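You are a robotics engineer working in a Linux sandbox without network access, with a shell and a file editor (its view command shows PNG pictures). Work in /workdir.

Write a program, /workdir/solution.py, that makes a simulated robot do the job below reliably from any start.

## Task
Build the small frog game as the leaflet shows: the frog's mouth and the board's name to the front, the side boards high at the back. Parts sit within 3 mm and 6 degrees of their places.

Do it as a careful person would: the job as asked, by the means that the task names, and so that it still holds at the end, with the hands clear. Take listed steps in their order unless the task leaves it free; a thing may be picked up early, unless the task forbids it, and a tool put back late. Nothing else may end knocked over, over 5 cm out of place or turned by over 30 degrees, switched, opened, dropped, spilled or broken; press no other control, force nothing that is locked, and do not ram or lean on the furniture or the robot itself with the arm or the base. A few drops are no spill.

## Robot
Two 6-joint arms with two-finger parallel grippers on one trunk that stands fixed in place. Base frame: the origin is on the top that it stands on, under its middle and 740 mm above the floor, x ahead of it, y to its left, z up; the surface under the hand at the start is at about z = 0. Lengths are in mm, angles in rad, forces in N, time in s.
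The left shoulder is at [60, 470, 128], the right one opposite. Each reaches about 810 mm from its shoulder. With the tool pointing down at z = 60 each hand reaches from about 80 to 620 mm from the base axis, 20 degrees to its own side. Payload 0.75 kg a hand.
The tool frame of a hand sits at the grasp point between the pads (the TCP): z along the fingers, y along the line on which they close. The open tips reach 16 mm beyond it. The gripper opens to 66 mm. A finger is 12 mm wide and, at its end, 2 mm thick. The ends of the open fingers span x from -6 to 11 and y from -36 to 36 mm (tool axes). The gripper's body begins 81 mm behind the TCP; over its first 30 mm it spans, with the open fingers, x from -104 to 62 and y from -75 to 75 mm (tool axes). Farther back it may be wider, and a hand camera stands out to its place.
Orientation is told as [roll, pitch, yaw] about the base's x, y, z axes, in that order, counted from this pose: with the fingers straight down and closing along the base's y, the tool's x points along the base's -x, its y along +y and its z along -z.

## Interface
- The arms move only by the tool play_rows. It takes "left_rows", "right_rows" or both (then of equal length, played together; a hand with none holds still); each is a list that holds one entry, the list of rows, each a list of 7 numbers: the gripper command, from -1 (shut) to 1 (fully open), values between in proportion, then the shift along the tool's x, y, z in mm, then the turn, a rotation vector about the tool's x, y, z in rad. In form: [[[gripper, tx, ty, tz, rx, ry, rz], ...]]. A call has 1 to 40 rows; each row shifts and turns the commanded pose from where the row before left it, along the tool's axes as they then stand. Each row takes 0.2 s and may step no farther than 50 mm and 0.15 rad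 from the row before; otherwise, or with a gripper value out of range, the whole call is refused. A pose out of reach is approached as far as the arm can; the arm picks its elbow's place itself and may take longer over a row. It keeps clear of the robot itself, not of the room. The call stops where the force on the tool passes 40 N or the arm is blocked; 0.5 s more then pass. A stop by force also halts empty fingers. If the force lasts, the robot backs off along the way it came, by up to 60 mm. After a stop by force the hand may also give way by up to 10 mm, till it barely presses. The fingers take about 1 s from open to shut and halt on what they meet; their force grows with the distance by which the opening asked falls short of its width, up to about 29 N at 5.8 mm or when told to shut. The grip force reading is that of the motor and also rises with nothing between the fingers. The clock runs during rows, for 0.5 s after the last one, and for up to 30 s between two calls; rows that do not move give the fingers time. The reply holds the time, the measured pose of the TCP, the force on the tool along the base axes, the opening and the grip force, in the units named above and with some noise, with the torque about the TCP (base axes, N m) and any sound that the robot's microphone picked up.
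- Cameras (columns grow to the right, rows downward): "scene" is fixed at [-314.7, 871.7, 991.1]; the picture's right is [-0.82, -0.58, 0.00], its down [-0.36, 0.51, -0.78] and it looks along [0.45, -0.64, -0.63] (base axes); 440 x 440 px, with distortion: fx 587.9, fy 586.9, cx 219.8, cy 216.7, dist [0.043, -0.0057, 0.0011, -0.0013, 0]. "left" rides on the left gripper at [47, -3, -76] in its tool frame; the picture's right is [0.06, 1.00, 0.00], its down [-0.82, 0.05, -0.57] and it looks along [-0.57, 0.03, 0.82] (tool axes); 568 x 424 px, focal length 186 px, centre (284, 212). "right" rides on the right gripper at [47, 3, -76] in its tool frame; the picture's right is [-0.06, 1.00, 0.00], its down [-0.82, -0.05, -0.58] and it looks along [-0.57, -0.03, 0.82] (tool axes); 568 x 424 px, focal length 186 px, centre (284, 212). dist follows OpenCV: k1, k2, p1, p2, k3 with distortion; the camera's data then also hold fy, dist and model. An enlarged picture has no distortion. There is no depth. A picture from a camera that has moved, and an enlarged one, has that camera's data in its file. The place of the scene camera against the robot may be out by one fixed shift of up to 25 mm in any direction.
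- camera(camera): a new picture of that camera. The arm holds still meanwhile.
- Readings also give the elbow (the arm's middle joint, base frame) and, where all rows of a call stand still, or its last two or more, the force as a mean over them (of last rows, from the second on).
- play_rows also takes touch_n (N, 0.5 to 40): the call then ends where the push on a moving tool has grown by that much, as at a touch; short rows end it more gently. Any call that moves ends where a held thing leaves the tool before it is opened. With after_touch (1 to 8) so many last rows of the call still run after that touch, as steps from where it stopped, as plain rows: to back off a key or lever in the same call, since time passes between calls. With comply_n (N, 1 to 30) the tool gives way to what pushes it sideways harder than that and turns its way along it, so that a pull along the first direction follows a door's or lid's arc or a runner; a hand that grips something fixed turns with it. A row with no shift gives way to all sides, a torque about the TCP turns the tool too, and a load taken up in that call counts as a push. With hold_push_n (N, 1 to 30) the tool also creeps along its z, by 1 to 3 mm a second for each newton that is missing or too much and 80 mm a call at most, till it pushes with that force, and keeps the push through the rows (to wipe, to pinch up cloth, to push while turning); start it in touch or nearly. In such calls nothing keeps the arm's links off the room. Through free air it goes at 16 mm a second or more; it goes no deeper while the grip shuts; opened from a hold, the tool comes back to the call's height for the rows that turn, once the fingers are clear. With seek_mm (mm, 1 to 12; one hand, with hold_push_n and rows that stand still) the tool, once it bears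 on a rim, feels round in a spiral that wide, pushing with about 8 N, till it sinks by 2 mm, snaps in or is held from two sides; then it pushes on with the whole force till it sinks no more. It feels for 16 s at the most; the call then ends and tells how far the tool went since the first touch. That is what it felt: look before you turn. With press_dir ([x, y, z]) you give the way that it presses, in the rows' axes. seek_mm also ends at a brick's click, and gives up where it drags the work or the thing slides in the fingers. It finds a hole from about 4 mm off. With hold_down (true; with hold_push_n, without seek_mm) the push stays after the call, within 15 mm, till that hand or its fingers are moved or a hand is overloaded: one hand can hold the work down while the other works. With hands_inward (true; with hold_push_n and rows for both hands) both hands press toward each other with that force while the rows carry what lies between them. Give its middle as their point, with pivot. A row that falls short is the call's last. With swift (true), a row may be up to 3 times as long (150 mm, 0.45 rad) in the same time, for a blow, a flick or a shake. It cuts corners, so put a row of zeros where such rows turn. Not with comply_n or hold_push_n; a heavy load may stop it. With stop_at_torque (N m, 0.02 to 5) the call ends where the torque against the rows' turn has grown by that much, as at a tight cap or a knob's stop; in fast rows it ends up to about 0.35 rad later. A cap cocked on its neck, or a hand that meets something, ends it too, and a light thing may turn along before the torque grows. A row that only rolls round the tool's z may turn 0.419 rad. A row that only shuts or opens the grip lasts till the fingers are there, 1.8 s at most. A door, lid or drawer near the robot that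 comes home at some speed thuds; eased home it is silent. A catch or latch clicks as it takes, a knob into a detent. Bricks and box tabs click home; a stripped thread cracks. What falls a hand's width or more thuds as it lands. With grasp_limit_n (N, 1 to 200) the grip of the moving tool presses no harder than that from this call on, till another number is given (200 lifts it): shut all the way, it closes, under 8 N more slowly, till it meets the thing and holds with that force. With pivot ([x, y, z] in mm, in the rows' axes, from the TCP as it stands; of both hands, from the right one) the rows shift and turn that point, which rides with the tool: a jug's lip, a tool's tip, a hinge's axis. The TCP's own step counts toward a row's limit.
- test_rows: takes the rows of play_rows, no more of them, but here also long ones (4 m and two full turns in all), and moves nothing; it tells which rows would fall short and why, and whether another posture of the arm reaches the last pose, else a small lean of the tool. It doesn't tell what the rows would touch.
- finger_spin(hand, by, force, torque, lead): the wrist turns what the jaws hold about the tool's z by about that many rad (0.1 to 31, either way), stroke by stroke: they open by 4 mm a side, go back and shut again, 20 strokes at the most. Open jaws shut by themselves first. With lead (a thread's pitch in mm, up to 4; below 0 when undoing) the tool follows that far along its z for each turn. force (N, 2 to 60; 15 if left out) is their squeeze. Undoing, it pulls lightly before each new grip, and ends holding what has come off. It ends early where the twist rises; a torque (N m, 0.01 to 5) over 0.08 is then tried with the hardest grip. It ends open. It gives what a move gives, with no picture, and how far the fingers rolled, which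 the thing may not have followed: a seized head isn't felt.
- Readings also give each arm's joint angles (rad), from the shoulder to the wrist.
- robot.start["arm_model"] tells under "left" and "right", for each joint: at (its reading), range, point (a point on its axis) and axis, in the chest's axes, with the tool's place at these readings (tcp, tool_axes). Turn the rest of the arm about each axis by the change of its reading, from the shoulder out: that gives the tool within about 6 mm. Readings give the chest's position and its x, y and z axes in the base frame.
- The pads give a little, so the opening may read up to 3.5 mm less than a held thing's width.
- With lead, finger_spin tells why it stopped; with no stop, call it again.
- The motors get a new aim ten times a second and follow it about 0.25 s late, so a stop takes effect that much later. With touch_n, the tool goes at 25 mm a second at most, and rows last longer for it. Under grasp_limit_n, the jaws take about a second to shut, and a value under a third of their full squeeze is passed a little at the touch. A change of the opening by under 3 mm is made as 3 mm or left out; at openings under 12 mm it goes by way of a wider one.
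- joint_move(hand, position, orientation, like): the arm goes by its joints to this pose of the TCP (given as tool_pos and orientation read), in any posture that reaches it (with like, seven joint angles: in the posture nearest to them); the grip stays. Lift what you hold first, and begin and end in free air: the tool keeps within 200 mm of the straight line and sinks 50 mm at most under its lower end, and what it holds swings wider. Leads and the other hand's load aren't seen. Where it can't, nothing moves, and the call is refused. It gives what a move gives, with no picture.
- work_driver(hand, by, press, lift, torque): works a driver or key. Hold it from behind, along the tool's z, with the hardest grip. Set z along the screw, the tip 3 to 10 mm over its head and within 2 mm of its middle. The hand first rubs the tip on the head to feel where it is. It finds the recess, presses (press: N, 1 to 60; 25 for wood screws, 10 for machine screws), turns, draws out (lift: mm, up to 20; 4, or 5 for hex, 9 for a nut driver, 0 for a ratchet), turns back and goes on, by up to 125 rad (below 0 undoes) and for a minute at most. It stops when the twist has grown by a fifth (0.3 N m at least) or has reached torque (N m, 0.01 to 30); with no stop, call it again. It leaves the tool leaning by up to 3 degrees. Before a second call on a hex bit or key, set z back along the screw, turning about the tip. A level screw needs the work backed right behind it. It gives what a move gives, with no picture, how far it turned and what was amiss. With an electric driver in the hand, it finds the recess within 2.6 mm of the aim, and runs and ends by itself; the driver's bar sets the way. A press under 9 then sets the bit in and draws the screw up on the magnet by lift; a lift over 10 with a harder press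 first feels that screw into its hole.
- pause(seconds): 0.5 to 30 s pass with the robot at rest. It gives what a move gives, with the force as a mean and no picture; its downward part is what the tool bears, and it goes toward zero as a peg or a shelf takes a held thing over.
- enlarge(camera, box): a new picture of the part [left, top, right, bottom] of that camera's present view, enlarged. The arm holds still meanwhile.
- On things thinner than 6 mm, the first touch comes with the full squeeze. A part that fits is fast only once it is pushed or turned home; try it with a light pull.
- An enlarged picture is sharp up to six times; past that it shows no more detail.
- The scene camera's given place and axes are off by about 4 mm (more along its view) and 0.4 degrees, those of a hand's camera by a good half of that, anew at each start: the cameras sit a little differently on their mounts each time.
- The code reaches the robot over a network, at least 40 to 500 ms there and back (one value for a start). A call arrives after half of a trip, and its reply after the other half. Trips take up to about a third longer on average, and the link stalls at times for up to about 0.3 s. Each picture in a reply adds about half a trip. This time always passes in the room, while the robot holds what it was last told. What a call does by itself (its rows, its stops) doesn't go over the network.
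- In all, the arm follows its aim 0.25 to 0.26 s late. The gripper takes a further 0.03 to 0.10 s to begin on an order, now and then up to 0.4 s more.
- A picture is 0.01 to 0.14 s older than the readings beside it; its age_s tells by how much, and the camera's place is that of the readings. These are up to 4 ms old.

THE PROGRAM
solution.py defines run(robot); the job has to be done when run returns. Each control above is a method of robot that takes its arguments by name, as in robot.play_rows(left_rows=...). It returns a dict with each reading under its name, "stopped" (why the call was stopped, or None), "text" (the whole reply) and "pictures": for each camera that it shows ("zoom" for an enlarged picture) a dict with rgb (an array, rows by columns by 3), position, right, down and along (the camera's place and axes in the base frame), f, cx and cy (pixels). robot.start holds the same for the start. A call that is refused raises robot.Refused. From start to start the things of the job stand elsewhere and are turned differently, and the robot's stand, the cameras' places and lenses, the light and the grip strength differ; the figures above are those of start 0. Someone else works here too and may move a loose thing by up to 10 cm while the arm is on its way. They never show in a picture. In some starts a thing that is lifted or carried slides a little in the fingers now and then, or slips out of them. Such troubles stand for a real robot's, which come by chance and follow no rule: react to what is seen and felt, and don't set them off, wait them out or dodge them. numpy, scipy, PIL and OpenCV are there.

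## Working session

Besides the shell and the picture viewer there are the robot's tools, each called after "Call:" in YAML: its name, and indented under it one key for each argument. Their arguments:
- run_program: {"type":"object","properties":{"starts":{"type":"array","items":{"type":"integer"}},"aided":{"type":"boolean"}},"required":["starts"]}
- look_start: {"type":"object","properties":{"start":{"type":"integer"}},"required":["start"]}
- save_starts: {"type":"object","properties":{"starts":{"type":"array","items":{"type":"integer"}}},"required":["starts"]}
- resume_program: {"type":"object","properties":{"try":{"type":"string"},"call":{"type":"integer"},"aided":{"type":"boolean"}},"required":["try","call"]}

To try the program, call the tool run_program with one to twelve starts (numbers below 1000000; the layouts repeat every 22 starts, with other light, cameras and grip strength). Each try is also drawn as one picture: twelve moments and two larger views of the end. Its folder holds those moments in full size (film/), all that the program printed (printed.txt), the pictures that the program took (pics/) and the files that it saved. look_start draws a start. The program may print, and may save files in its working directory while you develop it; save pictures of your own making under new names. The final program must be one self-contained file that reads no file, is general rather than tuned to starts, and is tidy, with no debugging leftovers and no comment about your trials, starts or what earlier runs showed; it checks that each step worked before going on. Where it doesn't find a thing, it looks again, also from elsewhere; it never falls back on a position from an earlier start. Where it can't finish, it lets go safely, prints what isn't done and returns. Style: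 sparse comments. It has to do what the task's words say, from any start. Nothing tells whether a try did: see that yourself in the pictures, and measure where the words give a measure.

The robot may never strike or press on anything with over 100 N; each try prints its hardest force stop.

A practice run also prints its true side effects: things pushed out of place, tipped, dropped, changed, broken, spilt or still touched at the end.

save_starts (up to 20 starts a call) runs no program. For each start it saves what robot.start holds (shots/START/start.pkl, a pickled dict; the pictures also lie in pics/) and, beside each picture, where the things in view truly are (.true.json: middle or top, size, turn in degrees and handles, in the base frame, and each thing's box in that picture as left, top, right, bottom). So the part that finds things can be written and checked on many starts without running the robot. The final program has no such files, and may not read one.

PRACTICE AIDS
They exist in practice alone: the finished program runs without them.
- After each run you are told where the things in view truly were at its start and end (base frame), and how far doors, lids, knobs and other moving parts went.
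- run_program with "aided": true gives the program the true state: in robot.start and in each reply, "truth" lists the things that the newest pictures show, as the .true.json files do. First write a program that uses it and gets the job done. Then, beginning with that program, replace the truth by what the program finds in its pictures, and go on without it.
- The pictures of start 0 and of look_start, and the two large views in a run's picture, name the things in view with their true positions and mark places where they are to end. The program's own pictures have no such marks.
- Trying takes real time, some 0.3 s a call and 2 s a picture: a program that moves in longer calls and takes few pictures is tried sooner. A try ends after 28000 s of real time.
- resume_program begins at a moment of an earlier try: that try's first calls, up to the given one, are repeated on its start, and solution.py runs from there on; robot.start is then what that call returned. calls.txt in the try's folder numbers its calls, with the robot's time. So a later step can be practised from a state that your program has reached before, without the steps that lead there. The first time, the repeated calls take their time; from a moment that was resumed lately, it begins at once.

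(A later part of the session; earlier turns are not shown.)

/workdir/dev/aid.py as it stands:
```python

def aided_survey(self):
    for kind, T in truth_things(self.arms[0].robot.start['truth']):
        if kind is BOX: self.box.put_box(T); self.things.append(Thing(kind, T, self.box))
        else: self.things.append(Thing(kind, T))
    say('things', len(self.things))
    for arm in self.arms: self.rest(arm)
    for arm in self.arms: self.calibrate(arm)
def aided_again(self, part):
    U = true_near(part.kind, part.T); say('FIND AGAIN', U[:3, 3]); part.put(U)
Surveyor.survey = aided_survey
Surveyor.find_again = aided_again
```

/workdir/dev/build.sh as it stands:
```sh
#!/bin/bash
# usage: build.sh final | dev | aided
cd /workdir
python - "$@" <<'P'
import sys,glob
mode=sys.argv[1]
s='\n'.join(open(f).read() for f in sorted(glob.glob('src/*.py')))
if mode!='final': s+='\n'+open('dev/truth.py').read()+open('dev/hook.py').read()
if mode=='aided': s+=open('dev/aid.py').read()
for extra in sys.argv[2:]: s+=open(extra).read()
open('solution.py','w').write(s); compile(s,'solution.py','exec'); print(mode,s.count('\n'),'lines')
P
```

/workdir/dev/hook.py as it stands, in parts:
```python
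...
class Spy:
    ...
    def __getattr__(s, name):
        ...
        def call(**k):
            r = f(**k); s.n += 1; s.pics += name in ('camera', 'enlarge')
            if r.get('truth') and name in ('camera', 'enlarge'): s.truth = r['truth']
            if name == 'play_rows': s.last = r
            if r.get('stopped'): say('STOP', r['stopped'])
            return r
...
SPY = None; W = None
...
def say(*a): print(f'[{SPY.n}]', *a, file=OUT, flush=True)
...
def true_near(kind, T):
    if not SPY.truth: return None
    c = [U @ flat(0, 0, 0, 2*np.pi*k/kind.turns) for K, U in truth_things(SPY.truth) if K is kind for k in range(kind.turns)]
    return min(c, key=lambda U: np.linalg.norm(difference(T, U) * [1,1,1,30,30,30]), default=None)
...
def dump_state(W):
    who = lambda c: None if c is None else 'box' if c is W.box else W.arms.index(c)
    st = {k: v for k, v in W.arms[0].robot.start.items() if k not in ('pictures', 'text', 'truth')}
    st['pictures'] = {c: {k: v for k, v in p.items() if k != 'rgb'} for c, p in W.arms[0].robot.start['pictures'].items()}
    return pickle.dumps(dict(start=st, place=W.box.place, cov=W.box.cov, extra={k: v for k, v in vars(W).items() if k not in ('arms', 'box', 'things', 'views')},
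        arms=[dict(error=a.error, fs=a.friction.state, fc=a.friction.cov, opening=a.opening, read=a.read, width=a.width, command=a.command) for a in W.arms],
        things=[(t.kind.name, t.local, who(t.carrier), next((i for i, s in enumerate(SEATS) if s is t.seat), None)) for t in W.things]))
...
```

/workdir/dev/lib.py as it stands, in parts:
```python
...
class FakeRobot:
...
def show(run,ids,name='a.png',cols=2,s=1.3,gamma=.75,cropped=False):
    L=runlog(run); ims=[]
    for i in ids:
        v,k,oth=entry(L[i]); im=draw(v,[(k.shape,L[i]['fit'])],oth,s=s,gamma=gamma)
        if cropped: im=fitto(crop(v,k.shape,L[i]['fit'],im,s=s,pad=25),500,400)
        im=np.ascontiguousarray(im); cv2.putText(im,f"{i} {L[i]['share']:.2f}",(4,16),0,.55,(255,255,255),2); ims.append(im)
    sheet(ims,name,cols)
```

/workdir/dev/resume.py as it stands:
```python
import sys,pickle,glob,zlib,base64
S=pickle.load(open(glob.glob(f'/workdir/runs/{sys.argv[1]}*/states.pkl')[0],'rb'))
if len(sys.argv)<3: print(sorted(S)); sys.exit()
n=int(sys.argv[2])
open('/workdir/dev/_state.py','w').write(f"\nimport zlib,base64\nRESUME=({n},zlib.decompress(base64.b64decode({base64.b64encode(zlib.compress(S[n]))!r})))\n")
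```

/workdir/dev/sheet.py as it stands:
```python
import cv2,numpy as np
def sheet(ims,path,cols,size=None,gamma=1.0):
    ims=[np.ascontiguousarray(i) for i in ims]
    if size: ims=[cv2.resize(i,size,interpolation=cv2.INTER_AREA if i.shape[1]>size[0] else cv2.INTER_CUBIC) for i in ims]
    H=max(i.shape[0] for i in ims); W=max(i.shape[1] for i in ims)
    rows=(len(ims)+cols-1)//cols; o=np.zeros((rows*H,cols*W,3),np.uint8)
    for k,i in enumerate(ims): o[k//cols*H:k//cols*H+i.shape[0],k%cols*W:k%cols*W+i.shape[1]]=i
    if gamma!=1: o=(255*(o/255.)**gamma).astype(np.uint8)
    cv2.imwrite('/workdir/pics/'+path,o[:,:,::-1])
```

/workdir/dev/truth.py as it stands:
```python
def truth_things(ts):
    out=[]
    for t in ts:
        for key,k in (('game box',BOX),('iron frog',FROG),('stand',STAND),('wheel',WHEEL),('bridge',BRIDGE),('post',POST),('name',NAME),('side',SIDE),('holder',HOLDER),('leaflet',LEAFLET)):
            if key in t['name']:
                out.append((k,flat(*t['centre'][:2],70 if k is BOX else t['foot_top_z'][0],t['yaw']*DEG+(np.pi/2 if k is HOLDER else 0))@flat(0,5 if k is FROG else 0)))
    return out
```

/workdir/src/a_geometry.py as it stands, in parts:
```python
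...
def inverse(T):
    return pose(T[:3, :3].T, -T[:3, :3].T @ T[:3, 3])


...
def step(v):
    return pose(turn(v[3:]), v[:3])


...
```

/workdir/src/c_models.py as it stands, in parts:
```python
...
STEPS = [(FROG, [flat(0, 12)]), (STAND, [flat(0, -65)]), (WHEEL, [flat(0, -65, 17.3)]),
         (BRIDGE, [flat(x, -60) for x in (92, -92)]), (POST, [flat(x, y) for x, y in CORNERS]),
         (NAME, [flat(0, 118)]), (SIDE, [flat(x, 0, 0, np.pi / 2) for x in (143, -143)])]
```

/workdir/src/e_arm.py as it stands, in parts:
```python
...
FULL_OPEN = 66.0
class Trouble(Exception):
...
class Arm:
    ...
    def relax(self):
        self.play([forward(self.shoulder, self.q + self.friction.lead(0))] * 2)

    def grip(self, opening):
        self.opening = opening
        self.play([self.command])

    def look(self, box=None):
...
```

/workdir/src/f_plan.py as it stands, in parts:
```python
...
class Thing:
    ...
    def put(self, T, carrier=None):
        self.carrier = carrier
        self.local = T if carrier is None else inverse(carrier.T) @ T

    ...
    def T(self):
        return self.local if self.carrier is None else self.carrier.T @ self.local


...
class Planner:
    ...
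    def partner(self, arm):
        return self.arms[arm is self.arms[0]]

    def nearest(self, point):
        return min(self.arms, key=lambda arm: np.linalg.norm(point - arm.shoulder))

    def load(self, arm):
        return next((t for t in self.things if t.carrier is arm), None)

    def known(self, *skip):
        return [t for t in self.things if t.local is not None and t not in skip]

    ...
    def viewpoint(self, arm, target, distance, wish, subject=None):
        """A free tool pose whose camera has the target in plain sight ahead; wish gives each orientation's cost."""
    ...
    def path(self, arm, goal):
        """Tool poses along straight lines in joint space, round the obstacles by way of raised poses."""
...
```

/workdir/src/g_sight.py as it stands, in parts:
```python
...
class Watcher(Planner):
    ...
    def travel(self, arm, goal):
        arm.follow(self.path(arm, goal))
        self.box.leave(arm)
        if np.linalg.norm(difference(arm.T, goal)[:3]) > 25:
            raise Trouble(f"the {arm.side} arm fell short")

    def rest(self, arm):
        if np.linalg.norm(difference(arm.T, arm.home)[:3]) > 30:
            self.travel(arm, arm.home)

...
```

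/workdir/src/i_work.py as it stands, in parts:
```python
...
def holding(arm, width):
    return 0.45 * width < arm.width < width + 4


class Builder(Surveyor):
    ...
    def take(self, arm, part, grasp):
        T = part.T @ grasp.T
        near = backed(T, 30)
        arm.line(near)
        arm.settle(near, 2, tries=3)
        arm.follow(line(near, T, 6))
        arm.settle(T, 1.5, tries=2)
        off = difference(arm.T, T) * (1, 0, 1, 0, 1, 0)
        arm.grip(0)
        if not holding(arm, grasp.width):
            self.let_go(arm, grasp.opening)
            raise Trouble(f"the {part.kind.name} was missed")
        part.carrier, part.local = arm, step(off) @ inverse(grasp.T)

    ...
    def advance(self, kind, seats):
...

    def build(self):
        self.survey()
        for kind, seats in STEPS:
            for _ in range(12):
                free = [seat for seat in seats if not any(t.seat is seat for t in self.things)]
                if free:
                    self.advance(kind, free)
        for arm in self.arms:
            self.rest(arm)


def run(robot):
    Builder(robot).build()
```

Call:
run_program:
  starts: [0]
  aided: true

```text
start 0: the program ran to its end; ended at 107 s after 48 calls; force stops 0; side effects: none; picture: runs/014_start0/film.png
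truly, at the start (base frame, mm): frog game box middle [247.0, 73.0, 44.0], turned -83.0 degrees; grooved corner post middle [391.0, -274.0, 35.0], turned 93.0 degrees; grooved corner post middle [294.0, -349.0, 35.0], turned -101.0 degrees; grooved corner post middle [347.0, -326.0, 35.0], turned 46.0 degrees; grooved corner post middle [49.0, -306.0, 35.0], turned -89.0 degrees; green name board middle [311.0, 398.0, 60.0], turned 20.0 degrees; red side board middle [328.0, 353.0, 40.0], turned 20.0 degrees; red side board middle [344.0, 308.0, 40.0], turned 20.0 degrees; green iron frog middle [303.0, -185.0, 30.0], turned -58.0 degrees; black mill stand middle [467.0, -374.0, 22.0], turned 150.0 degrees; brass paddle wheel middle [477.0, -235.0, 15.0], turned -145.0 degrees; black iron bridge middle [170.0, -218.0, 19.0], turned 119.0 degrees; black iron bridge middle [165.0, -360.0, 19.0], turned 20.0 degrees; frog game leaflet middle [591.0, 104.0, 133.0], turned -85.0 degrees; wooden board holder middle [328.0, 353.0, 10.0], turned -70.0 degrees
truly, at the end (base frame, mm): frog game box middle [247.0, 73.0, 44.0], turned -83.0 degrees; grooved corner post middle [391.0, -274.0, 35.0], turned 93.0 degrees; grooved corner post middle [294.0, -349.0, 35.0], turned -101.0 degrees; grooved corner post middle [347.0, -326.0, 35.0], turned 46.0 degrees; grooved corner post middle [49.0, -306.0, 35.0], turned -89.0 degrees; green name board middle [311.0, 398.0, 60.0], turned 20.0 degrees; red side board middle [328.0, 353.0, 40.0], turned 20.0 degrees; red side board middle [344.0, 308.0, 40.0], turned 20.0 degrees; green iron frog middle [255.0, 75.0, 100.0], turned -84.0 degrees; black mill stand middle [450.0, -410.0, 22.0], turned -151.0 degrees; brass paddle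 wheel middle [477.0, -235.0, 15.0], turned -145.0 degrees; black iron bridge middle [170.0, -218.0, 19.0], turned 119.0 degrees; black iron bridge middle [165.0, -360.0, 19.0], turned 20.0 degrees; wooden board holder middle [328.0, 353.0, 10.0], turned -70.0 degrees
^^^^^^^^^^
  File "solution.py", line 1306, in follow
    _follow(s, poses, free)
    ~~~~~~~^^^^^^^^^^^^^^^^
  File "solution.py", line 670, in follow
    self.play(commands)
    ~~~~~~~~~^^^^^^^^^^
  File "solution.py", line 658, in play
    raise Stopped(reply["stopped"])
<run_path>.Stopped: stopped in row 6 (right hand): the held thing left the tool; the commanded pose is now the measured one

calls 48 pics 14 real 85 cpu 7
```

```bash
cd /workdir && sed -n '/PLAN/,/Traceback/p' runs/014_start0/log.txt | cut -c1-200; tail -5 runs/014_start0/calls.txt
```

```text
[20] PLAN frog right from [ 307.2 -182.4    0. ] to [261.5  76.   70. ] tilt 15 cost 5.9  t 51
[21]  travel right [ 277.9 -200.7   95.6] off [-4.4  3.8  0.9] [-0.3 -0.5  0.4]
[22]   #8 sight_standing frog share 0.87 n 331 moved [ 1.8  4.3 -1.4] [ 0.3 -0.2  0.9] | vs truth [ 1.8  4.3 -1.4] [ 0.3 -0.2  0.9]
[23]   settle 1.3/2.0
[24]   settle 0.7/1.5
[25]  grip right 0 -> 31.5
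[27]  travel right [244.5  73.7 120.7] off [-2.5 -3.   7.7] [-0.5 -0.5 -0.3]
[28]   #9 sight_box box share 1.00 n 256 moved [0.8 1.2 0.7] [ 0.1 -0.1 -0.1] | vs truth [-0.3  3.9  0.7] [ 0.1 -0.1  0.7]
[29]   #10 sight_held frog share 0.84 n 245 moved [1.4 0.6 1.9] [0.5 0.1 0.1] | vs truth [-0.8  1.8  0.1] [ 0.  -0.5  0.8]
[32]   settle 2.3/1.0
[33]   lower 4.5 at [-0.5  1.7 10.9] [ 0.6  0.8 -0.4] F [1.8 5.5 2.8] w 31.5
[34]   circle 4.5 at [-2.4 -1.9 10.8] [0.4 0.9 0. ] F [-0.9 -0.6 -4.9] w 31.5
[35]   circle 4.5 at [ 2.6 -1.2  3.4] [ 0.1 -0.1 -0.2] F [-2.  -5.  -5.5] w 31.2
[36]   lower -4 at [ 1.6 -0.8 -0.4] [ 0.3  0.4 -0.1] F [-0.6  2.9  6.7] w 31.2
[38]  grip right 50 -> 50.2
[40]   #11 sight_box box share 0.99 n 364 moved [ 0.7  0.1 -0.3] [-0.1 -0.   0. ] | vs truth [-0.7  2.6 -0.3] [-0.1 -0.   0.6]
[41]   #12 check frog share 0.84 n 321 moved [-0.3  0.4 -0.7] [ 0.4 -0.1 -0.3] | vs truth [-1.1  1.8 -0.7] [ 0.5 -0.1  1.3]
[41] PLAN mill stand right from [ 467. -374.    0.] to [185.   66.3  70. ] tilt 15 cost 1.1  t 92
[42]  travel right [ 453.  -342.2  102. ] off [ 1.7  1.2 -1.4] [ 0.5 -0.6  0.2]
[43]   #13 sight_standing mill stand share 0.93 n 304 moved [-3.1 -6.8 -0.6] [-0.  -0.4  1.4] | vs truth [-3.1 -6.8 -0.6] [-0.  -0.4  1.4]
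[44]   settle 0.6/2.0
[45]   settle 0.8/1.5
[46]  grip right 0 -> 5.5
[48] STOP stopped in row 6 (right hand): the held thing left the tool; the commanded pose is now the measured one
[48] Traceback (most recent call last):
44 100.9 s play_rows
45 102.7 s play_rows
46 104.0 s play_rows
47 105.5 s play_rows
48 107.4 s play_rows
```

View /workdir/runs/014_start0/film.png

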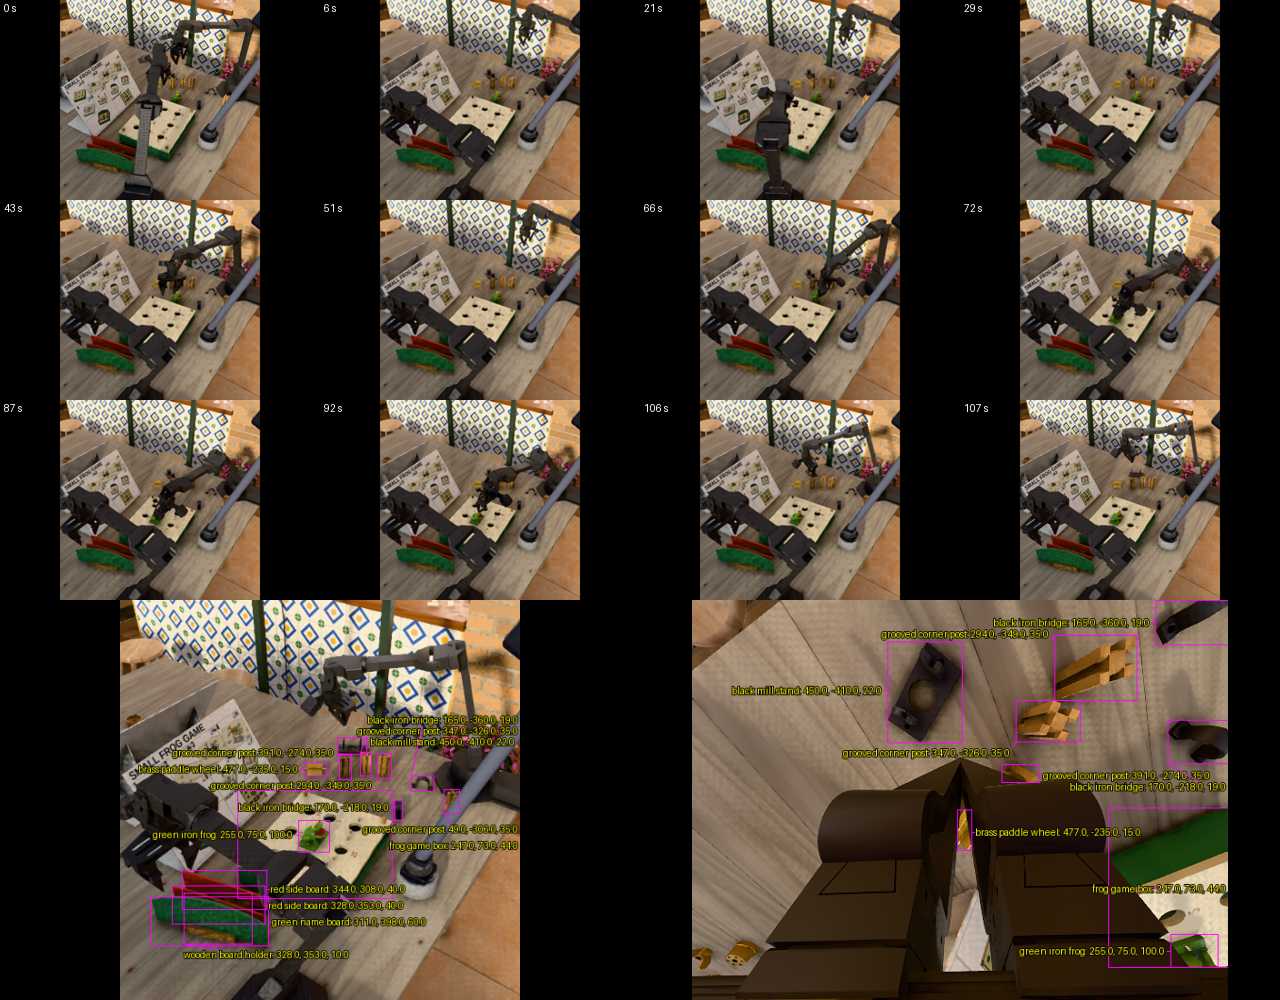

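```bash
cd /workdir && python - <<'E'
p='src/i_work.py'; s=open(p).read()
i=s.index("    def build(self):"); j=s.index("def run(robot)")
s=s[:i]+'''    def recover(self):
        for arm in self.arms:
            part = self.load(arm)
            arm.relax()
            if part and not holding(arm, part.width):
                part.put(part.T)
                arm.grip(FULL_OPEN)
                self.find_again(part)
            elif part:
                raise Trouble("stuck")

    def build(self):
        self.survey()
        for kind, seats in STEPS:
            for _ in range(12):
                free = [seat for seat in seats if not any(t.seat is seat for t in self.things)]
                try:
                    if free:
                        self.advance(kind, free)
                except Trouble as trouble:
                    print(trouble)
                    self.recover()
        for arm in self.arms:
            self.rest(arm)


'''+s[j:]
s=s.replace("part.carrier, part.local = arm, step(off) @ inverse(grasp.T)","part.carrier, part.local, part.width = arm, step(off) @ inverse(grasp.T), grasp.width")
open(p,'w').write(s)
p='dev/aid.py'; s=open(p).read()
s=s.replace('''    U = true_near(part.kind, part.T); say('FIND AGAIN', U[:3, 3]); part.put(U)''','''    arm = self.nearest(part.T[:3, 3]); hint = part.T; part.local = None; self.rest(self.partner(arm))
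    self.travel(arm, self.viewpoint(arm, np.array([*hint[:2, 3], 75]), 220, lambda R: 1 + (R @ arm.mount[:3, 2])[2])); arm.look()
    ts = [t for t in SPY.truth if [k for k, _ in truth_things([t])] == [part.kind]]
    ts = [t for t in ts if not any(np.linalg.norm(o.T[:2, 3] - t['centre'][:2]) < 15 for o in self.known() if o.kind is part.kind)]
    say('FIND AGAIN', hint[:3, 3], ts); print('FIND AGAIN', hint[:3, 3], ts)
    if not ts or ts[0]['tilt'] > 5: raise RuntimeError('lying')
    part.put(truth_things(ts)[0][1])''')
open(p,'w').write(s)
p='dev/hook.py'; s=open(p).read()
s=s.replace("say('STOP', r['stopped'])","say('STOP', r['stopped'], r.get('left_tool_pos'), r.get('right_tool_pos'), r.get('left_grip_width'), r.get('right_grip_width'))")
open(p,'w').write(s)
E
python dev/resume.py 014; python dev/resume.py 014 41; dev/build.sh aided dev/_state.py
```

```text
[20, 26, 41, 47]
aided 1383 lines
```

Call:
resume_program:
  try: "014_start0"
  call: 41
  aided: true

```text
start 0: the program ran to its end; ended at 93 s after 0 calls; force stops 0; side effects: none; picture: runs/015_start0/film.png
truly, at the start (base frame, mm): frog game box middle [247.0, 73.0, 44.0], turned -83.0 degrees; grooved corner post middle [391.0, -274.0, 35.0], turned 93.0 degrees; grooved corner post middle [294.0, -349.0, 35.0], turned -101.0 degrees; grooved corner post middle [347.0, -326.0, 35.0], turned 46.0 degrees; grooved corner post middle [49.0, -306.0, 35.0], turned -89.0 degrees; green name board middle [311.0, 398.0, 60.0], turned 20.0 degrees; red side board middle [328.0, 353.0, 40.0], turned 20.0 degrees; red side board middle [344.0, 308.0, 40.0], turned 20.0 degrees; green iron frog middle [303.0, -185.0, 30.0], turned -58.0 degrees; black mill stand middle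 [467.0, -374.0, 22.0], turned 150.0 degrees; brass paddle wheel middle [477.0, -235.0, 15.0], turned -145.0 degrees; black iron bridge middle [170.0, -218.0, 19.0], turned 119.0 degrees; black iron bridge middle [165.0, -360.0, 19.0], turned 20.0 degrees; frog game leaflet middle [591.0, 104.0, 133.0], turned -85.0 degrees; wooden board holder middle [328.0, 353.0, 10.0], turned -70.0 degrees
truly, at the end (base frame, mm): frog game box middle [247.0, 73.0, 44.0], turned -83.0 degrees; grooved corner post middle [391.0, -274.0, 35.0], turned 93.0 degrees; grooved corner post middle [294.0, -349.0, 35.0], turned -101.0 degrees; grooved corner post middle [347.0, -326.0, 35.0], turned 46.0 degrees; grooved corner post middle [49.0, -306.0, 35.0], turned -89.0 degrees; green name board middle [311.0, 398.0, 60.0], turned 20.0 degrees; red side board middle [328.0, 353.0, 40.0], turned 20.0 degrees; red side board middle [344.0, 308.0, 40.0], turned 20.0 degrees; green iron frog middle [255.0, 75.0, 100.0], turned -84.0 degrees; black mill stand middle [467.0, -374.0, 22.0], turned 150.0 degrees; brass paddle wheel middle [477.0, -235.0, 15.0], turned -145.0 degrees; black iron bridge middle [170.0, -218.0, 19.0], turned 119.0 degrees; black iron bridge middle [165.0, -360.0, 19.0], turned 20.0 degrees; wooden board holder middle [328.0, 353.0, 10.0], turned -70.0 degrees; frog game leaflet middle [591.0, 104.0, 133.0], turned -85.0 degrees
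^^^^^^^^^^^^^^^^^^^^^^^^^^^^^^^^^^^^^^^^^^^^^^^^^^^^^^^
        things=[(t.kind.name, t.local, who(t.carrier), next((i for i, s in enumerate(SEATS) if s is t.seat), None)) for t in W.things]))
        ^^^^^^^^^^^^^^^^^^^^^^^^^^^^^^^^^^^^^^^^^^^^^^^^^^^^^^^^^^^^^^^^^^^^^^^^^^^^^^^^^^^^^^^^^^^^^^^^^^^^^^^^^^^^^^^^^^^^^^^^^^^^^^^^
AttributeError: Can't get local object 'load_state.<locals>.<lambda>'

calls 41 pics 0 real 0 cpu 1
```

```bash
cd /workdir && sed -i "s/('arms', 'box', 'things', 'views')/('arms', 'box', 'things', 'views', 'survey')/" dev/hook.py && dev/build.sh aided dev/_state.py
```

```text
aided 1383 lines
```

Call:
resume_program:
  try: "014_start0"
  call: 41
  aided: true

```text
start 0: the program ran to its end; ended at 633 s after 294 calls; force stops 0; side effects: fg side0 is still touched; picture: runs/016_start0/film.png
truly, at the start (base frame, mm): frog game box middle [247.0, 73.0, 44.0], turned -83.0 degrees; grooved corner post middle [391.0, -274.0, 35.0], turned 93.0 degrees; grooved corner post middle [294.0, -349.0, 35.0], turned -101.0 degrees; grooved corner post middle [347.0, -326.0, 35.0], turned 46.0 degrees; grooved corner post middle [49.0, -306.0, 35.0], turned -89.0 degrees; green name board middle [311.0, 398.0, 60.0], turned 20.0 degrees; red side board middle [328.0, 353.0, 40.0], turned 20.0 degrees; red side board middle [344.0, 308.0, 40.0], turned 20.0 degrees; green iron frog middle [303.0, -185.0, 30.0], turned -58.0 degrees; black mill stand middle [467.0, -374.0, 22.0], turned 150.0 degrees; brass paddle wheel middle [477.0, -235.0, 15.0], turned -145.0 degrees; black iron bridge middle [170.0, -218.0, 19.0], turned 119.0 degrees; black iron bridge middle [165.0, -360.0, 19.0], turned 20.0 degrees;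 frog game leaflet middle [591.0, 104.0, 133.0], turned -85.0 degrees; wooden board holder middle [328.0, 353.0, 10.0], turned -70.0 degrees
truly, at the end (base frame, mm): frog game box middle [247.0, 73.0, 44.0], turned -83.0 degrees; grooved corner post middle [347.0, 230.0, 105.0], turned -83.0 degrees; grooved corner post middle [113.0, 202.0, 105.0], turned -83.0 degrees; grooved corner post middle [381.0, -55.0, 105.0], turned -78.0 degrees; grooved corner post middle [146.0, -82.0, 105.0], turned 7.0 degrees; green name board middle [362.0, 89.0, 124.0], turned -83.0 degrees; red side board middle [260.0, -74.0, 183.0], turned 5.0 degrees; red side board middle [344.0, 308.0, 40.0], turned 20.0 degrees; green iron frog middle [255.0, 75.0, 100.0], turned -84.0 degrees; black mill stand middle [183.0, 65.0, 92.0], turned -83.0 degrees; brass paddle wheel middle [183.0, 66.0, 103.0], turned -83.0 degrees; black iron bridge middle [176.0, 158.0, 89.0], turned 96.0 degrees; black iron bridge middle [198.0, -25.0, 89.0], turned 96.0 degrees; frog game leaflet middle [591.0, 104.0, 133.0], turned -85.0 degrees; wooden board holder middle [328.0, 353.0, 10.0], turned -70.0 degrees
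the box isn't where it was
ception occurred:

Traceback (most recent call last):
  File "solution.py", line 1358, in run
    try: main(W)
         ~~~~^^^
  File "solution.py", line 1352, in main
    def main(W): W.build()
                 ~~~~~~~^^
  File "solution.py", line 1254, in build
    self.recover()
    ~~~~~~~~~~~~^^
  File "solution.py", line 1242, in recover
    raise Trouble("stuck")
<run_path>.Trouble: stuck

calls 335 pics 68 real 633 cpu 32
```

```bash
cd /workdir && grep -v "settle\|travel" runs/016_start0/log.txt | sed -n '1,/Traceback/p' | sed 's/| vs truth.*//' | cut -c1-130
```

```text
[41] PLAN mill stand right from [ 467. -374.    0.] to [185.   66.3  70. ] tilt 15 cost 1.1  t 93
[43]   #0 sight_standing mill stand share 0.87 n 315 moved [-3.1 -6.8 -0.6] [-0.  -0.3  1.3] 
[46]  grip right 0 -> 5.5
[49]   #1 sight_box box share 0.99 n 174 moved [ 0.4 -0.2 -0.3] [0.2 0.  0. ] 
[50]   #2 sight_held mill stand share 0.89 n 151 moved [1.2 0.5 1. ] [-0.5 -0.4  0.1] 
[53]   lower 4.5 at [-0.9  1.3 11.4] [ 0.3  0.5 -0. ] F [-1.9  0.6 10. ] w 5.5
[54]   circle 4.5 at [ 1.3 -0.5  3.5] [-0.  -0.4 -0.1] F [-0.5 -1.8 -3.9] w 5.5
[55]   lower -4 at [ 1.7  0.  -0.1] [ 0.2 -0.2 -0.2] F [ 0.1 -2.3  8. ] w 5.5
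[57]  grip right 18 -> 18.5
[59]   #3 sight_box box share 0.99 n 244 moved [ 0.2  0.2 -0.2] [ 0. -0.  0.] 
[60]   #4 check mill stand share 0.92 n 334 moved [ 0.4  0.5 -0.5] [-0.2 -0.2 -0. ] 
[60] PLAN paddle wheel right from [ 477. -235.    0.] to [185.4  66.4  87.3] tilt 15 cost 2.9  t 127
[62]   #5 sight_standing paddle wheel share 0.86 n 242 moved [-8.1 -0.1 -1.1] [-0.1  0.2  0.4] 
[66]  grip right 0 -> 25.2
[69]   #6 sight_box box share 0.99 n 79 moved [-0.5  0.3  0.2] [-0.   0.  -0.2] 
[70]   #7 sight_held paddle wheel share 0.75 n 184 moved [ 2.1 -1.2 -0.8] [-0.  -0.5  0.5] 
[74]   lower 18 at [-1.   0.9 21.4] [ 0.2  0.3 -0.1] F [-0.2  1.1  1.5] w 25.2
[75]   circle 18 at [ 0.9  0.6 18.6] [0.3 0.  0.1] F [-1.3 -4.2 -0.8] w 25.2
[76]   lower 6 at [-0.1 -0.4  9.9] [ 0.   0.3 -0.1] F [0.1 0.2 0.2] w 25.2
[77]   lower -4 at [-0.1 -1.2  0.6] [0.1 0.4 0.2] F [-0.5 -1.2  5.1] w 25.2
[79]  grip right 42 -> 42.1
[81]   #8 sight_box box share 0.97 n 183 moved [-0.5 -0.1  0.1] [-0.1  0.  -0.1] 
[82]   #9 check paddle wheel share 0.85 n 143 moved [-1.8  0.6 -2. ] [-0.6  0.3  0.5] 
[82] PLAN bridge right from [ 170. -218.    0.] to [177.9 158.6  70. ] tilt 28 cost 4.6  t 164
[84]   #10 sight_standing bridge share 0.95 n 128 moved [-1.1 -5.4  0.2] [-0.1  0.1  0.8] 
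[88]  grip right 0 -> 15.1
[91]   #11 sight_box box share 0.97 n 90 moved [-0.9 -0.1  0.2] [ 0.1 -0.1 -0.1] 
[92]   #12 sight_held bridge share 0.94 n 84 moved [-2.3 -0.9  0.8] [ 0.5  0.3 -0.5] 
[95]   #13 sight_box box share 0.94 n 123 moved [-0.2  0.1 -0.3] [-0.1  0.1  0. ] 
[96]   #14 sight_held bridge share 0.93 n 84 moved [-0.   0.   0.2] [ 0.   0.1 -0. ] 
[100]   lower 4.5 at [ 1.7 -0.5 10. ] [-0.2 -0.7  0.2] F [0.6 1.8 4. ] w 14.8
[101]   circle 4.5 at [-2.6 -2.8  5. ] [-0.2  0.  -0.2] F [ 0.8  5.3 -1.6] w 14.3
[102]   lower -4 at [-1.5 -2.7  0.2] [-0.3 -0.5 -0.3] F [0.4 0.8 0.5] w 14.3
[104]  grip right 30 -> 30.4
[106]   #15 sight_box box share 0.96 n 272 moved [0.2 0.1 0.5] [-0.  -0.1  0. ] 
[107]   #16 check bridge share 0.94 n 119 moved [ 0.5  0.  -0.1] [-0.1  0.5 -0.5] 
[107] PLAN bridge right from [ 165. -360.    0.] to [202.3 -23.2  70. ] tilt 0 cost 1.7  t 204
[109]   #17 sight_standing bridge share 0.91 n 126 moved [ 6.4 -1.6 -0.3] [0.  0.1 0.7] 
[115]  grip right 0 -> 17.4
[118]   #18 sight_box box share 0.96 n 196 moved [ 0.2 -1.   0.5] [0.1 0.2 0.1] 
[119]   #19 sight_held bridge share 0.86 n 86 moved [-10.   -0.    4.6] [-1.  13.3  1.3] 
[122]   #20 sight_box box share 0.98 n 148 moved [ 0.3  0.4 -0.1] [ 0.   0.1 -0.2] 
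[123]   #21 sight_held bridge share 0.98 n 88 moved [-10.9   0.5   4.9] [ 0.3 20.  -0.3] 
[126]   #22 sight_box box share 0.97 n 135 moved [-0.1  0.6  0.2] [ 0.1 -0.  -0.2] 
[127]   #23 sight_held bridge share 0.80 n 87 moved [-0.7  0.1 -0.4] [ 0.2  3.  -0.1] 
[133]   lower 4.5 at [ 2.  -2.7 11.3] [-0.6 -1.  -0.6] F [0.1 1.2 9.2] w 16.9
[134]   circle 4.5 at [-1.9  0.6  3. ] [-0.2  0.2 -0.3] F [ 0.8 -0.1  0.3] w 16.9
[135]   lower -4 at [-0.5  0.5  0.1] [-0.3 -0.4 -0.3] F [-1.2 -1.6  5.9] w 16.9
[137]  grip right 30 -> 29.9
[139]   #24 sight_box box share 0.94 n 296 moved [-0.6  0.2 -0.1] [-0.  -0.  -0.1] 
[140]   #25 check bridge share 0.93 n 99 moved [ 0.8 -0.1  0.4] [ 0.  -3.  -0.4] 
[140] PLAN post right from [ 391. -274.    0.] to [146.9  -7.3  70. ] tilt 0 cost 10.1 stop t 247
[142]   #26 sight_standing post share 0.92 n 177 moved [ 2.9 -6.   0. ] [0.  0.  1.1] 
[149]  grip right 0 -> 25.2
[152]   #27 sight_box box share 0.84 n 276 moved [-0.5 -1.8  0.8] [ 0.2 -0.3  0. ] 
[153]   #28 sight_held post share 0.44 n 188 moved [-0.5  0.9 -5.3] [-0.5  0.3  0.2] 
[157]   lower -4 at [0.6 3.6 1.1] [ 0.7 -0.2 -0.2] F [-1.5 -0.1 21.7] w 25.2
[159]  grip right 38 -> 38.2
[160] PLAN post left from [145.7  -7.6  70. ] to [346.3 232.4  70. ] tilt 0 cost 0.1  t 286
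[163]   #29 sight_box box share 0.91 n 181 moved [0.8 0.6 0.8] [ 0.1 -0.1  0. ] 
[164]   #30 sight_standing post share 0.92 n 158 moved [-2.4  3.2 -0. ] [ 0.1  0.3 -0.2] 
[170]  grip left 0 -> 25.2
[174]   #31 sight_box box share 0.97 n 180 moved [ 1.1  1.2 -0.7] [0.2 0.1 0. ] 
[175]   #32 sight_held post share 0.97 n 190 moved [ 2.   1.3 -0. ] [ 0.4 -0.5  0.2] 
[179]   lower 11 at [ 0.5  0.6 11.3] [ 0.2 -0.1  0.1] F [1.3 0.4 1.4] w 25.2
[180]   lower -4 at [0.1 1.  0.1] [ 0.3 -0.2  0.1] F [ 0.   1.  10.3] w 25.2
[182]  grip left 38 -> 38.2
[184]   #33 sight_box box share 0.92 n 206 moved [-0.4  0.2 -0.3] [0.2 0.2 0. ] 
[185]   #34 check post share 0.97 n 159 moved [-1.  -1.3 -0. ] [-0.2  0.5  0.2] 
[185] PLAN post right from [ 294. -349.    0.] to [112.4 201.5  70. ] tilt 40 cost 13.3  t 336
[188]   #35 sight_standing post share 0.88 n 280 moved [-4.6  6.  -0.1] [0.1 0.  1. ] 
[196]  grip right 0 -> 25.0
[199]   #36 sight_box box share 0.98 n 82 moved [-1.   0.6  0.8] [ 0.2 -0.3 -0.1] 
[200]   #37 sight_held post share 0.98 n 121 moved [-0.7 -1.   0.7] [0.6 0.1 0.2] 
[204]   lower 11 at [-1.7  1.2 18.7] [0.3 0.8 0. ] F [0.7 7.7 1.8] w 25.0
[205]   circle 11 at [ 0.8 -0.3 17.2] [ 0.   0.8 -0. ] F [-1.3 -3.2 -0.7] w 25.0
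[206]   circle 11 at [-1.3 -0.1 17.7] [ 0.1  0.9 -0.2] F [-0.9 -3.1  1.4] w 25.0
[207]   circle 11 at [ 1.2  1.1 18.9] [ 0.1  0.7 -0.1] F [-1.7 -5.9 -0.8] w 25.0
[208]   circle 11 at [-1.1  1.3 18.4] [ 0.1  1.1 -0.4] F [-0.5 -3.5 -0.7] w 25.0
[209]   circle 11 at [-0.6 -0.  18.6] [ 0.2  1.  -0.1] F [-0.9 -2.  -1.1] w 25.0
[210]   circle 11 at [ 0.4 -0.7 18.9] [ 0.1  0.8 -0.3] F [-0.5 -5.5 -1. ] w 25.0
[210]   BLOCKED
[212]   #38 sight_box box share 0.97 n 75 moved [-0.1  0.2  0.9] [-0.1 -0.5  0. ] 
[213]   #39 sight_held post share 1.00 n 115 moved [-0.1 -0.5  0.4] [-0.6  0.1 -0.1] 
[216]   lower 11 at [-4.   0.7 20.7] [0.1 1.2 0.1] F [0.4 2.8 8.5] w 25.0
[217]   circle 11 at [ 0.9 -1.3 12.1] [-0.1  0.1  0. ] F [-2.1 -3.7 -0.5] w 25.0
[218]   lower -4 at [ 0.3 -1.3  2.4] [-0.1  0.9 -0. ] F [-0.8  0.6  7.4] w 25.0
[220]  grip right 38 -> 38.0
[222]   #40 sight_box box share 0.99 n 136 moved [0.5 0.3 0.3] [ 0.1  0.  -0. ] 
[223]   #41 check post share 0.98 n 196 moved [0.3 0.5 0.6] [-0.1  0.1  0.1] 
[223] PLAN post right from [ 347. -326.    0.] to [383.4 -51.3  70. ] tilt 15 cost 0.7  t 420
[225]   #42 sight_standing post share 0.91 n 137 moved [ 5.7 -2.3  0.3] [0.1 0.1 0.5] 
[231]  grip right 0 -> 25.2
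[234]   #43 sight_box box share 0.99 n 128 moved [0.3 0.2 0.8] [0.  0.  0.1] 
[235]   #44 sight_held post share 0.89 n 157 moved [-0.4  1.6 -0.2] [ 0.2 -0.1  0.1] 
[237]   #45 sight_box box share 0.99 n 143 moved [ 0.4 -0.1 -0.1] [0.1 0.1 0. ] 
[238]   #46 sight_held post share 0.89 n 157 moved [-0.  -0.1  0.1] [-0. -0. -0.] 
[240]   lower 11 at [ 0.8  0.4 12.6] [0.2 0.  0.1] F [0.7 0.  1.9] w 25.2
[241]   lower -4 at [ 1.   0.6 -0.2] [ 0.2  0.1 -0. ] F [ 1.4 -0.2  6.9] w 25.2
[243]  grip right 38 -> 38.2
[245]   #47 sight_box box share 0.96 n 212 moved [-0.3  0.1  0.5] [ 0.1  0.1 -0. ] 
[246]   #48 check post share 0.96 n 134 moved [-0.3  0.9  0.1] [ 1.   0.  -0.1] 
[246] PLAN post right from [  49. -306.    0.] to [149.6 -81.7  70. ] tilt 15 cost 0.7  t 453
[248]   #49 sight_standing post share 0.95 n 135 moved [ 2.3  6.6 -0.1] [-0.  -0.1  0.9] 
[254]  grip right 0 -> 25.0
[257]   #50 sight_box box share 1.00 n 34 moved [0.6 0.3 0.6] [-0.2  0.   0. ] 
[258]   #51 sight_held post share 0.94 n 132 moved [ 0.6 -1.2  0.1] [0.1 0.2 0.2] 
[261]   #52 sight_box box share 1.00 n 36 moved [-0.  -0.1  0.2] [-0.1 -0.1  0. ] 
[262]   #53 sight_held post share 0.91 n 131 moved [-0.   0.1  0. ] [0. 0. 0.] 
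[266]   lower 11 at [ 4.1  1.9 16.5] [ 0.5 -1.1  0.4] F [ 1.6 -0.1 13.7] w 25.0
[267]   circle 11 at [ 0.  -2.   8.1] [-0.5  0.1  0.1] F [ 0.9 -3.3 -1. ] w 25.0
[268]   lower -4 at [-0.1 -2.  -0.7] [ 0.  -0.3  0.1] F [-0.8 -3.  11.5] w 25.0
[270]  grip right 38 -> 38.0
[272]   #54 sight_box box share 0.99 n 140 moved [ 0.2  0.  -0.1] [ 0. -0. -0.] 
[273]   #55 check post share 0.93 n 132 moved [-0.3  0.4  0.1] [ 0.1 -0.1 -0. ] 
[273] PLAN name board left from [311. 398.   6.] to [365.5  90.5  70. ] tilt 15 cost 1.3  t 495
[276]   #56 sight_standing name board share 1.00 n 115 moved [-1.3  2.7 -0.2] [ 0.  -0.1  0.4] 
[280]  grip left 0 -> 5.2
[284]   #57 sight_box box share 0.97 n 238 moved [-0.2 -0.5  0.6] [0.1 0.2 0. ] 
[286]   #58 sight_box box share 1.00 n 57 moved [-0.2  0.2  0.4] [ 0.1 -0.   0.1] 
[287]   #59 sight_held name board share 0.88 n 175 moved [2.8 3.2 1.3] [ 0.9 -0.1  0.5] 
[289]   #60 sight_box box share 1.00 n 57 moved [-0.   0.1  0.1] [ 0. -0.  0.] 
[290]   #61 sight_held name board share 0.91 n 150 moved [-0.4 -1.7 -1. ] [-0.6  0.3  0.9] 
[294]   lower 63 at [-0.2  0.3 62.3] [0.1 0.1 0.3] F [ 2.8 -4.2  0.2] w 5.2
[295]   lower 51 at [-0.1  0.5 52.5] [ 0.3 -0.3  0.1] F [ 2.6 -3.8  0. ] w 5.2
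[296]   lower 39 at [-0.3  0.3 39. ] [ 0.3 -0.2  0.1] F [ 1.1 -0.9  0.3] w 5.2
[297]   lower 27 at [-0.3  1.  27.6] [ 0.4 -0.3  0.1] F [ 0.7 -0.2  0.8] w 5.2
[298]   lower 15 at [-1.4  0.2 14.8] [ 0.2 -0.2  0.2] F [ 1.1 -0.5  1.3] w 5.2
[299]   lower 3 at [-1.6  0.5  4.2] [ 0.5 -0.4  0.2] F [0.8 0.2 1. ] w 5.2
[300]   lower -4 at [-0.4  0.9 -0.5] [ 0.5 -0.6  0.3] F [0.7 0.7 7.2] w 5.2
[302]  grip left 18 -> 18.2
[304]   #62 sight_box box share 0.00 n 0 moved [0. 0. 0.] [0. 0. 0.] 
[305]   #63 check name board share 0.91 n 160 moved [ 0.3 -2.6  0.6] [0.3 0.3 0.6] 
[305] PLAN side board left from [328. 353.   6.] to [320.   0. 200.] tilt 15 cost 16.2 handover t 558
[308]   #64 sight_standing side board share 1.00 n 58 moved [-1.5  3.3 -0.3] [0.4 0.1 0.4] 
[311]  grip left 0 -> 4.9
[315]   #65 sight_held side board share 0.96 n 163 moved [ 1.1 -3.   1. ] [-1.7 -0.4  0.9] 
[324]  grip right 0 -> 5.2
[326]  grip left 30 -> 29.9
[331]   #66 sight_box box share 0.97 n 236 moved [ 0.6  0.3 -0.2] [ 0.  -0.1 -0. ] 
[333]   #67 sight_box box share 0.00 n 0 moved [0. 0. 0.] [0. 0. 0.] 
[335] Traceback (most recent call last):
```

```bash
cd /workdir && python - <<'E'
import sys; sys.path.insert(0,'/workdir/dev')
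from lib import *
show('016',[17,19,21,28,57,59,62,65,66],cols=3,s=.95)
E
```

```text
(no output)
```

View /workdir/pics/a.png

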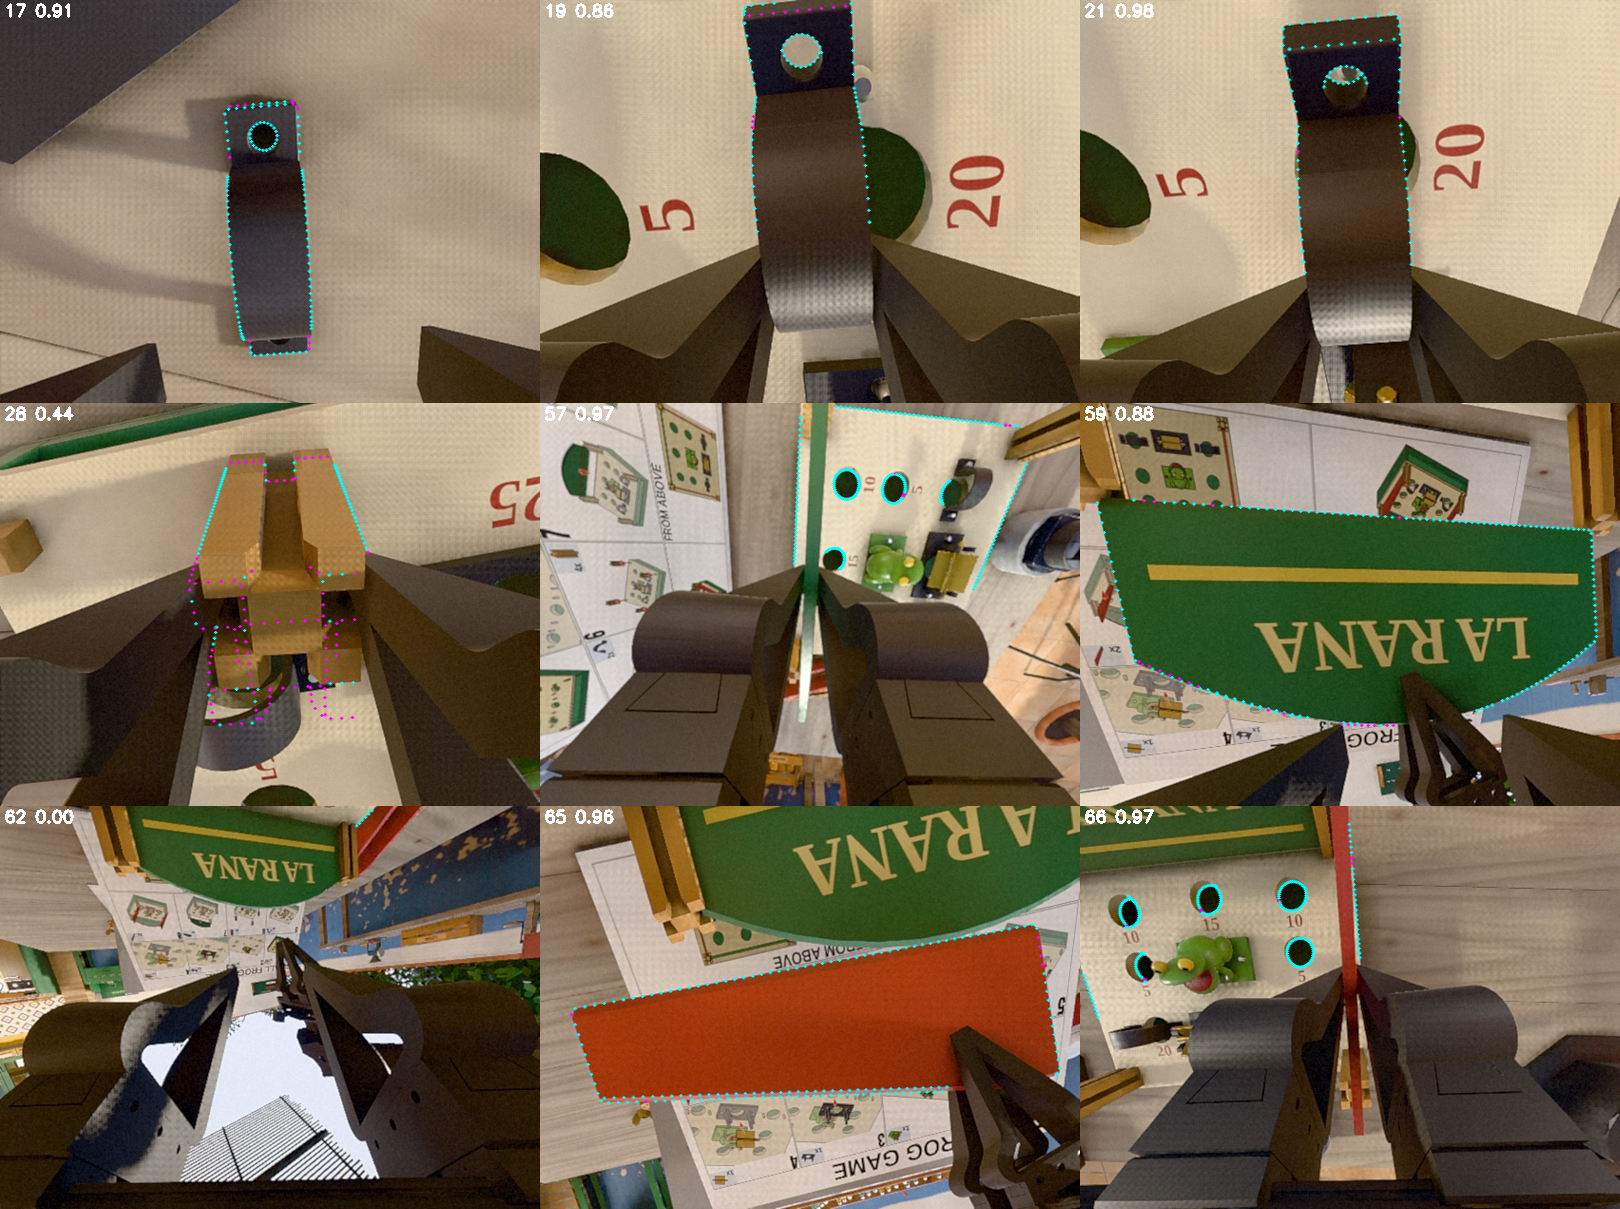

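```bash
cd /workdir
python - <<'E'
import sys; sys.path.insert(0,'/workdir/dev')
from lib import *
ims=[]
for s in range(20):
    p=FakeRobot(s).start['pictures']['scene']; print(s,p['position'],p['along'],p['f'],p['rgb'].shape,p.get('dist'))
    if s in (1,2,4,5,6,9,14,16,17,19,11,12): ims.append(p['rgb'])
sheet(ims,'a.png',4,size=(380,380))
E
```

```text
0 [-314.7  871.7  991.1] [ 0.45 -0.64 -0.63] 587.9 (440, 440, 3) [ 0.04 -0.01  0.   -0.    0.  ]
1 [-373.4  789.  1435.2] [ 0.41 -0.47 -0.78] 587.9 (440, 440, 3) [ 0.04 -0.01  0.   -0.    0.  ]
2 [ -581.7 -1174.3   989.6] [ 0.54  0.67 -0.51] 587.9 (440, 440, 3) [ 0.04 -0.01  0.   -0.    0.  ]
3 [-328.3  414.1  859.3] [ 0.46 -0.49 -0.74] 337.6 (440, 440, 3) [ 0.04 -0.01  0.   -0.    0.  ]
4 [   0.2  110.1 1091.5] [ 0.29 -0.18 -0.94] 378.2 (440, 440, 3) [ 0.04 -0.01  0.   -0.    0.  ]
5 [-107.7  694.   712.3] [ 0.41 -0.67 -0.62] 385.3 (440, 440, 3) [ 0.04 -0.01  0.   -0.    0.  ]
6 [ -12.3   11.5 1043.9] [ 0.34 -0.03 -0.94] 419.4 (440, 440, 3) [ 0.04 -0.01  0.   -0.    0.  ]
7 [-213.4  971.7 1382.2] [ 0.3  -0.58 -0.76] 587.9 (440, 440, 3) [ 0.04 -0.01  0.   -0.    0.  ]
8 [ -275.4 -1080.8  1408.3] [ 0.35  0.57 -0.75] 587.9 (440, 440, 3) [ 0.04 -0.01  0.   -0.    0.  ]
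9 [  25.2 -929.1 1136.7] [ 0.17  0.65 -0.74] 558.4 (440, 440, 3) [ 0.04 -0.01  0.   -0.    0.  ]
10 [-273.7 -897.5 1495.9] [ 0.33  0.47 -0.82] 587.9 (440, 440, 3) [ 0.04 -0.01  0.   -0.    0.  ]
11 [  45.6  906.5 1003. ] [ 0.22 -0.7  -0.68] 575.5 (440, 440, 3) [ 0.04 -0.01  0.   -0.    0.  ]
12 [-352.7  703.2 1518.9] [ 0.35 -0.44 -0.83] 587.9 (440, 440, 3) [ 0.04 -0.01  0.   -0.    0.  ]
13 [ 67.1 454.  952. ] [ 0.23 -0.44 -0.87] 481.0 (440, 440, 3) [ 0.04 -0.01  0.   -0.    0.  ]
14 [-222.2  887.5  890.9] [ 0.41 -0.68 -0.61] 516.8 (440, 440, 3) [ 0.04 -0.01  0.   -0.    0.  ]
15 [ -387.6 -1226.5  1088.5] [ 0.42  0.68 -0.6 ] 587.9 (440, 440, 3) [ 0.04 -0.01  0.   -0.    0.  ]
16 [ -812.7 -2077.7  1490.1] [ 0.42  0.76 -0.5 ] 587.9 (440, 440, 3) [ 0.04 -0.01  0.   -0.    0.  ]
17 [ -9.6 566.4 787.5] [ 0.31 -0.58 -0.75] 419.4 (440, 440, 3) [ 0.04 -0.01  0.   -0.    0.  ]
18 [ -483.4 -1134.2  1193.8] [ 0.48  0.62 -0.62] 587.9 (440, 440, 3) [ 0.04 -0.01  0.   -0.    0.  ]
19 [ -98.3 -343.8  892.9] [ 0.4   0.35 -0.85] 432.7 (440, 440, 3) [ 0.04 -0.01  0.   -0.    0.  ]
```

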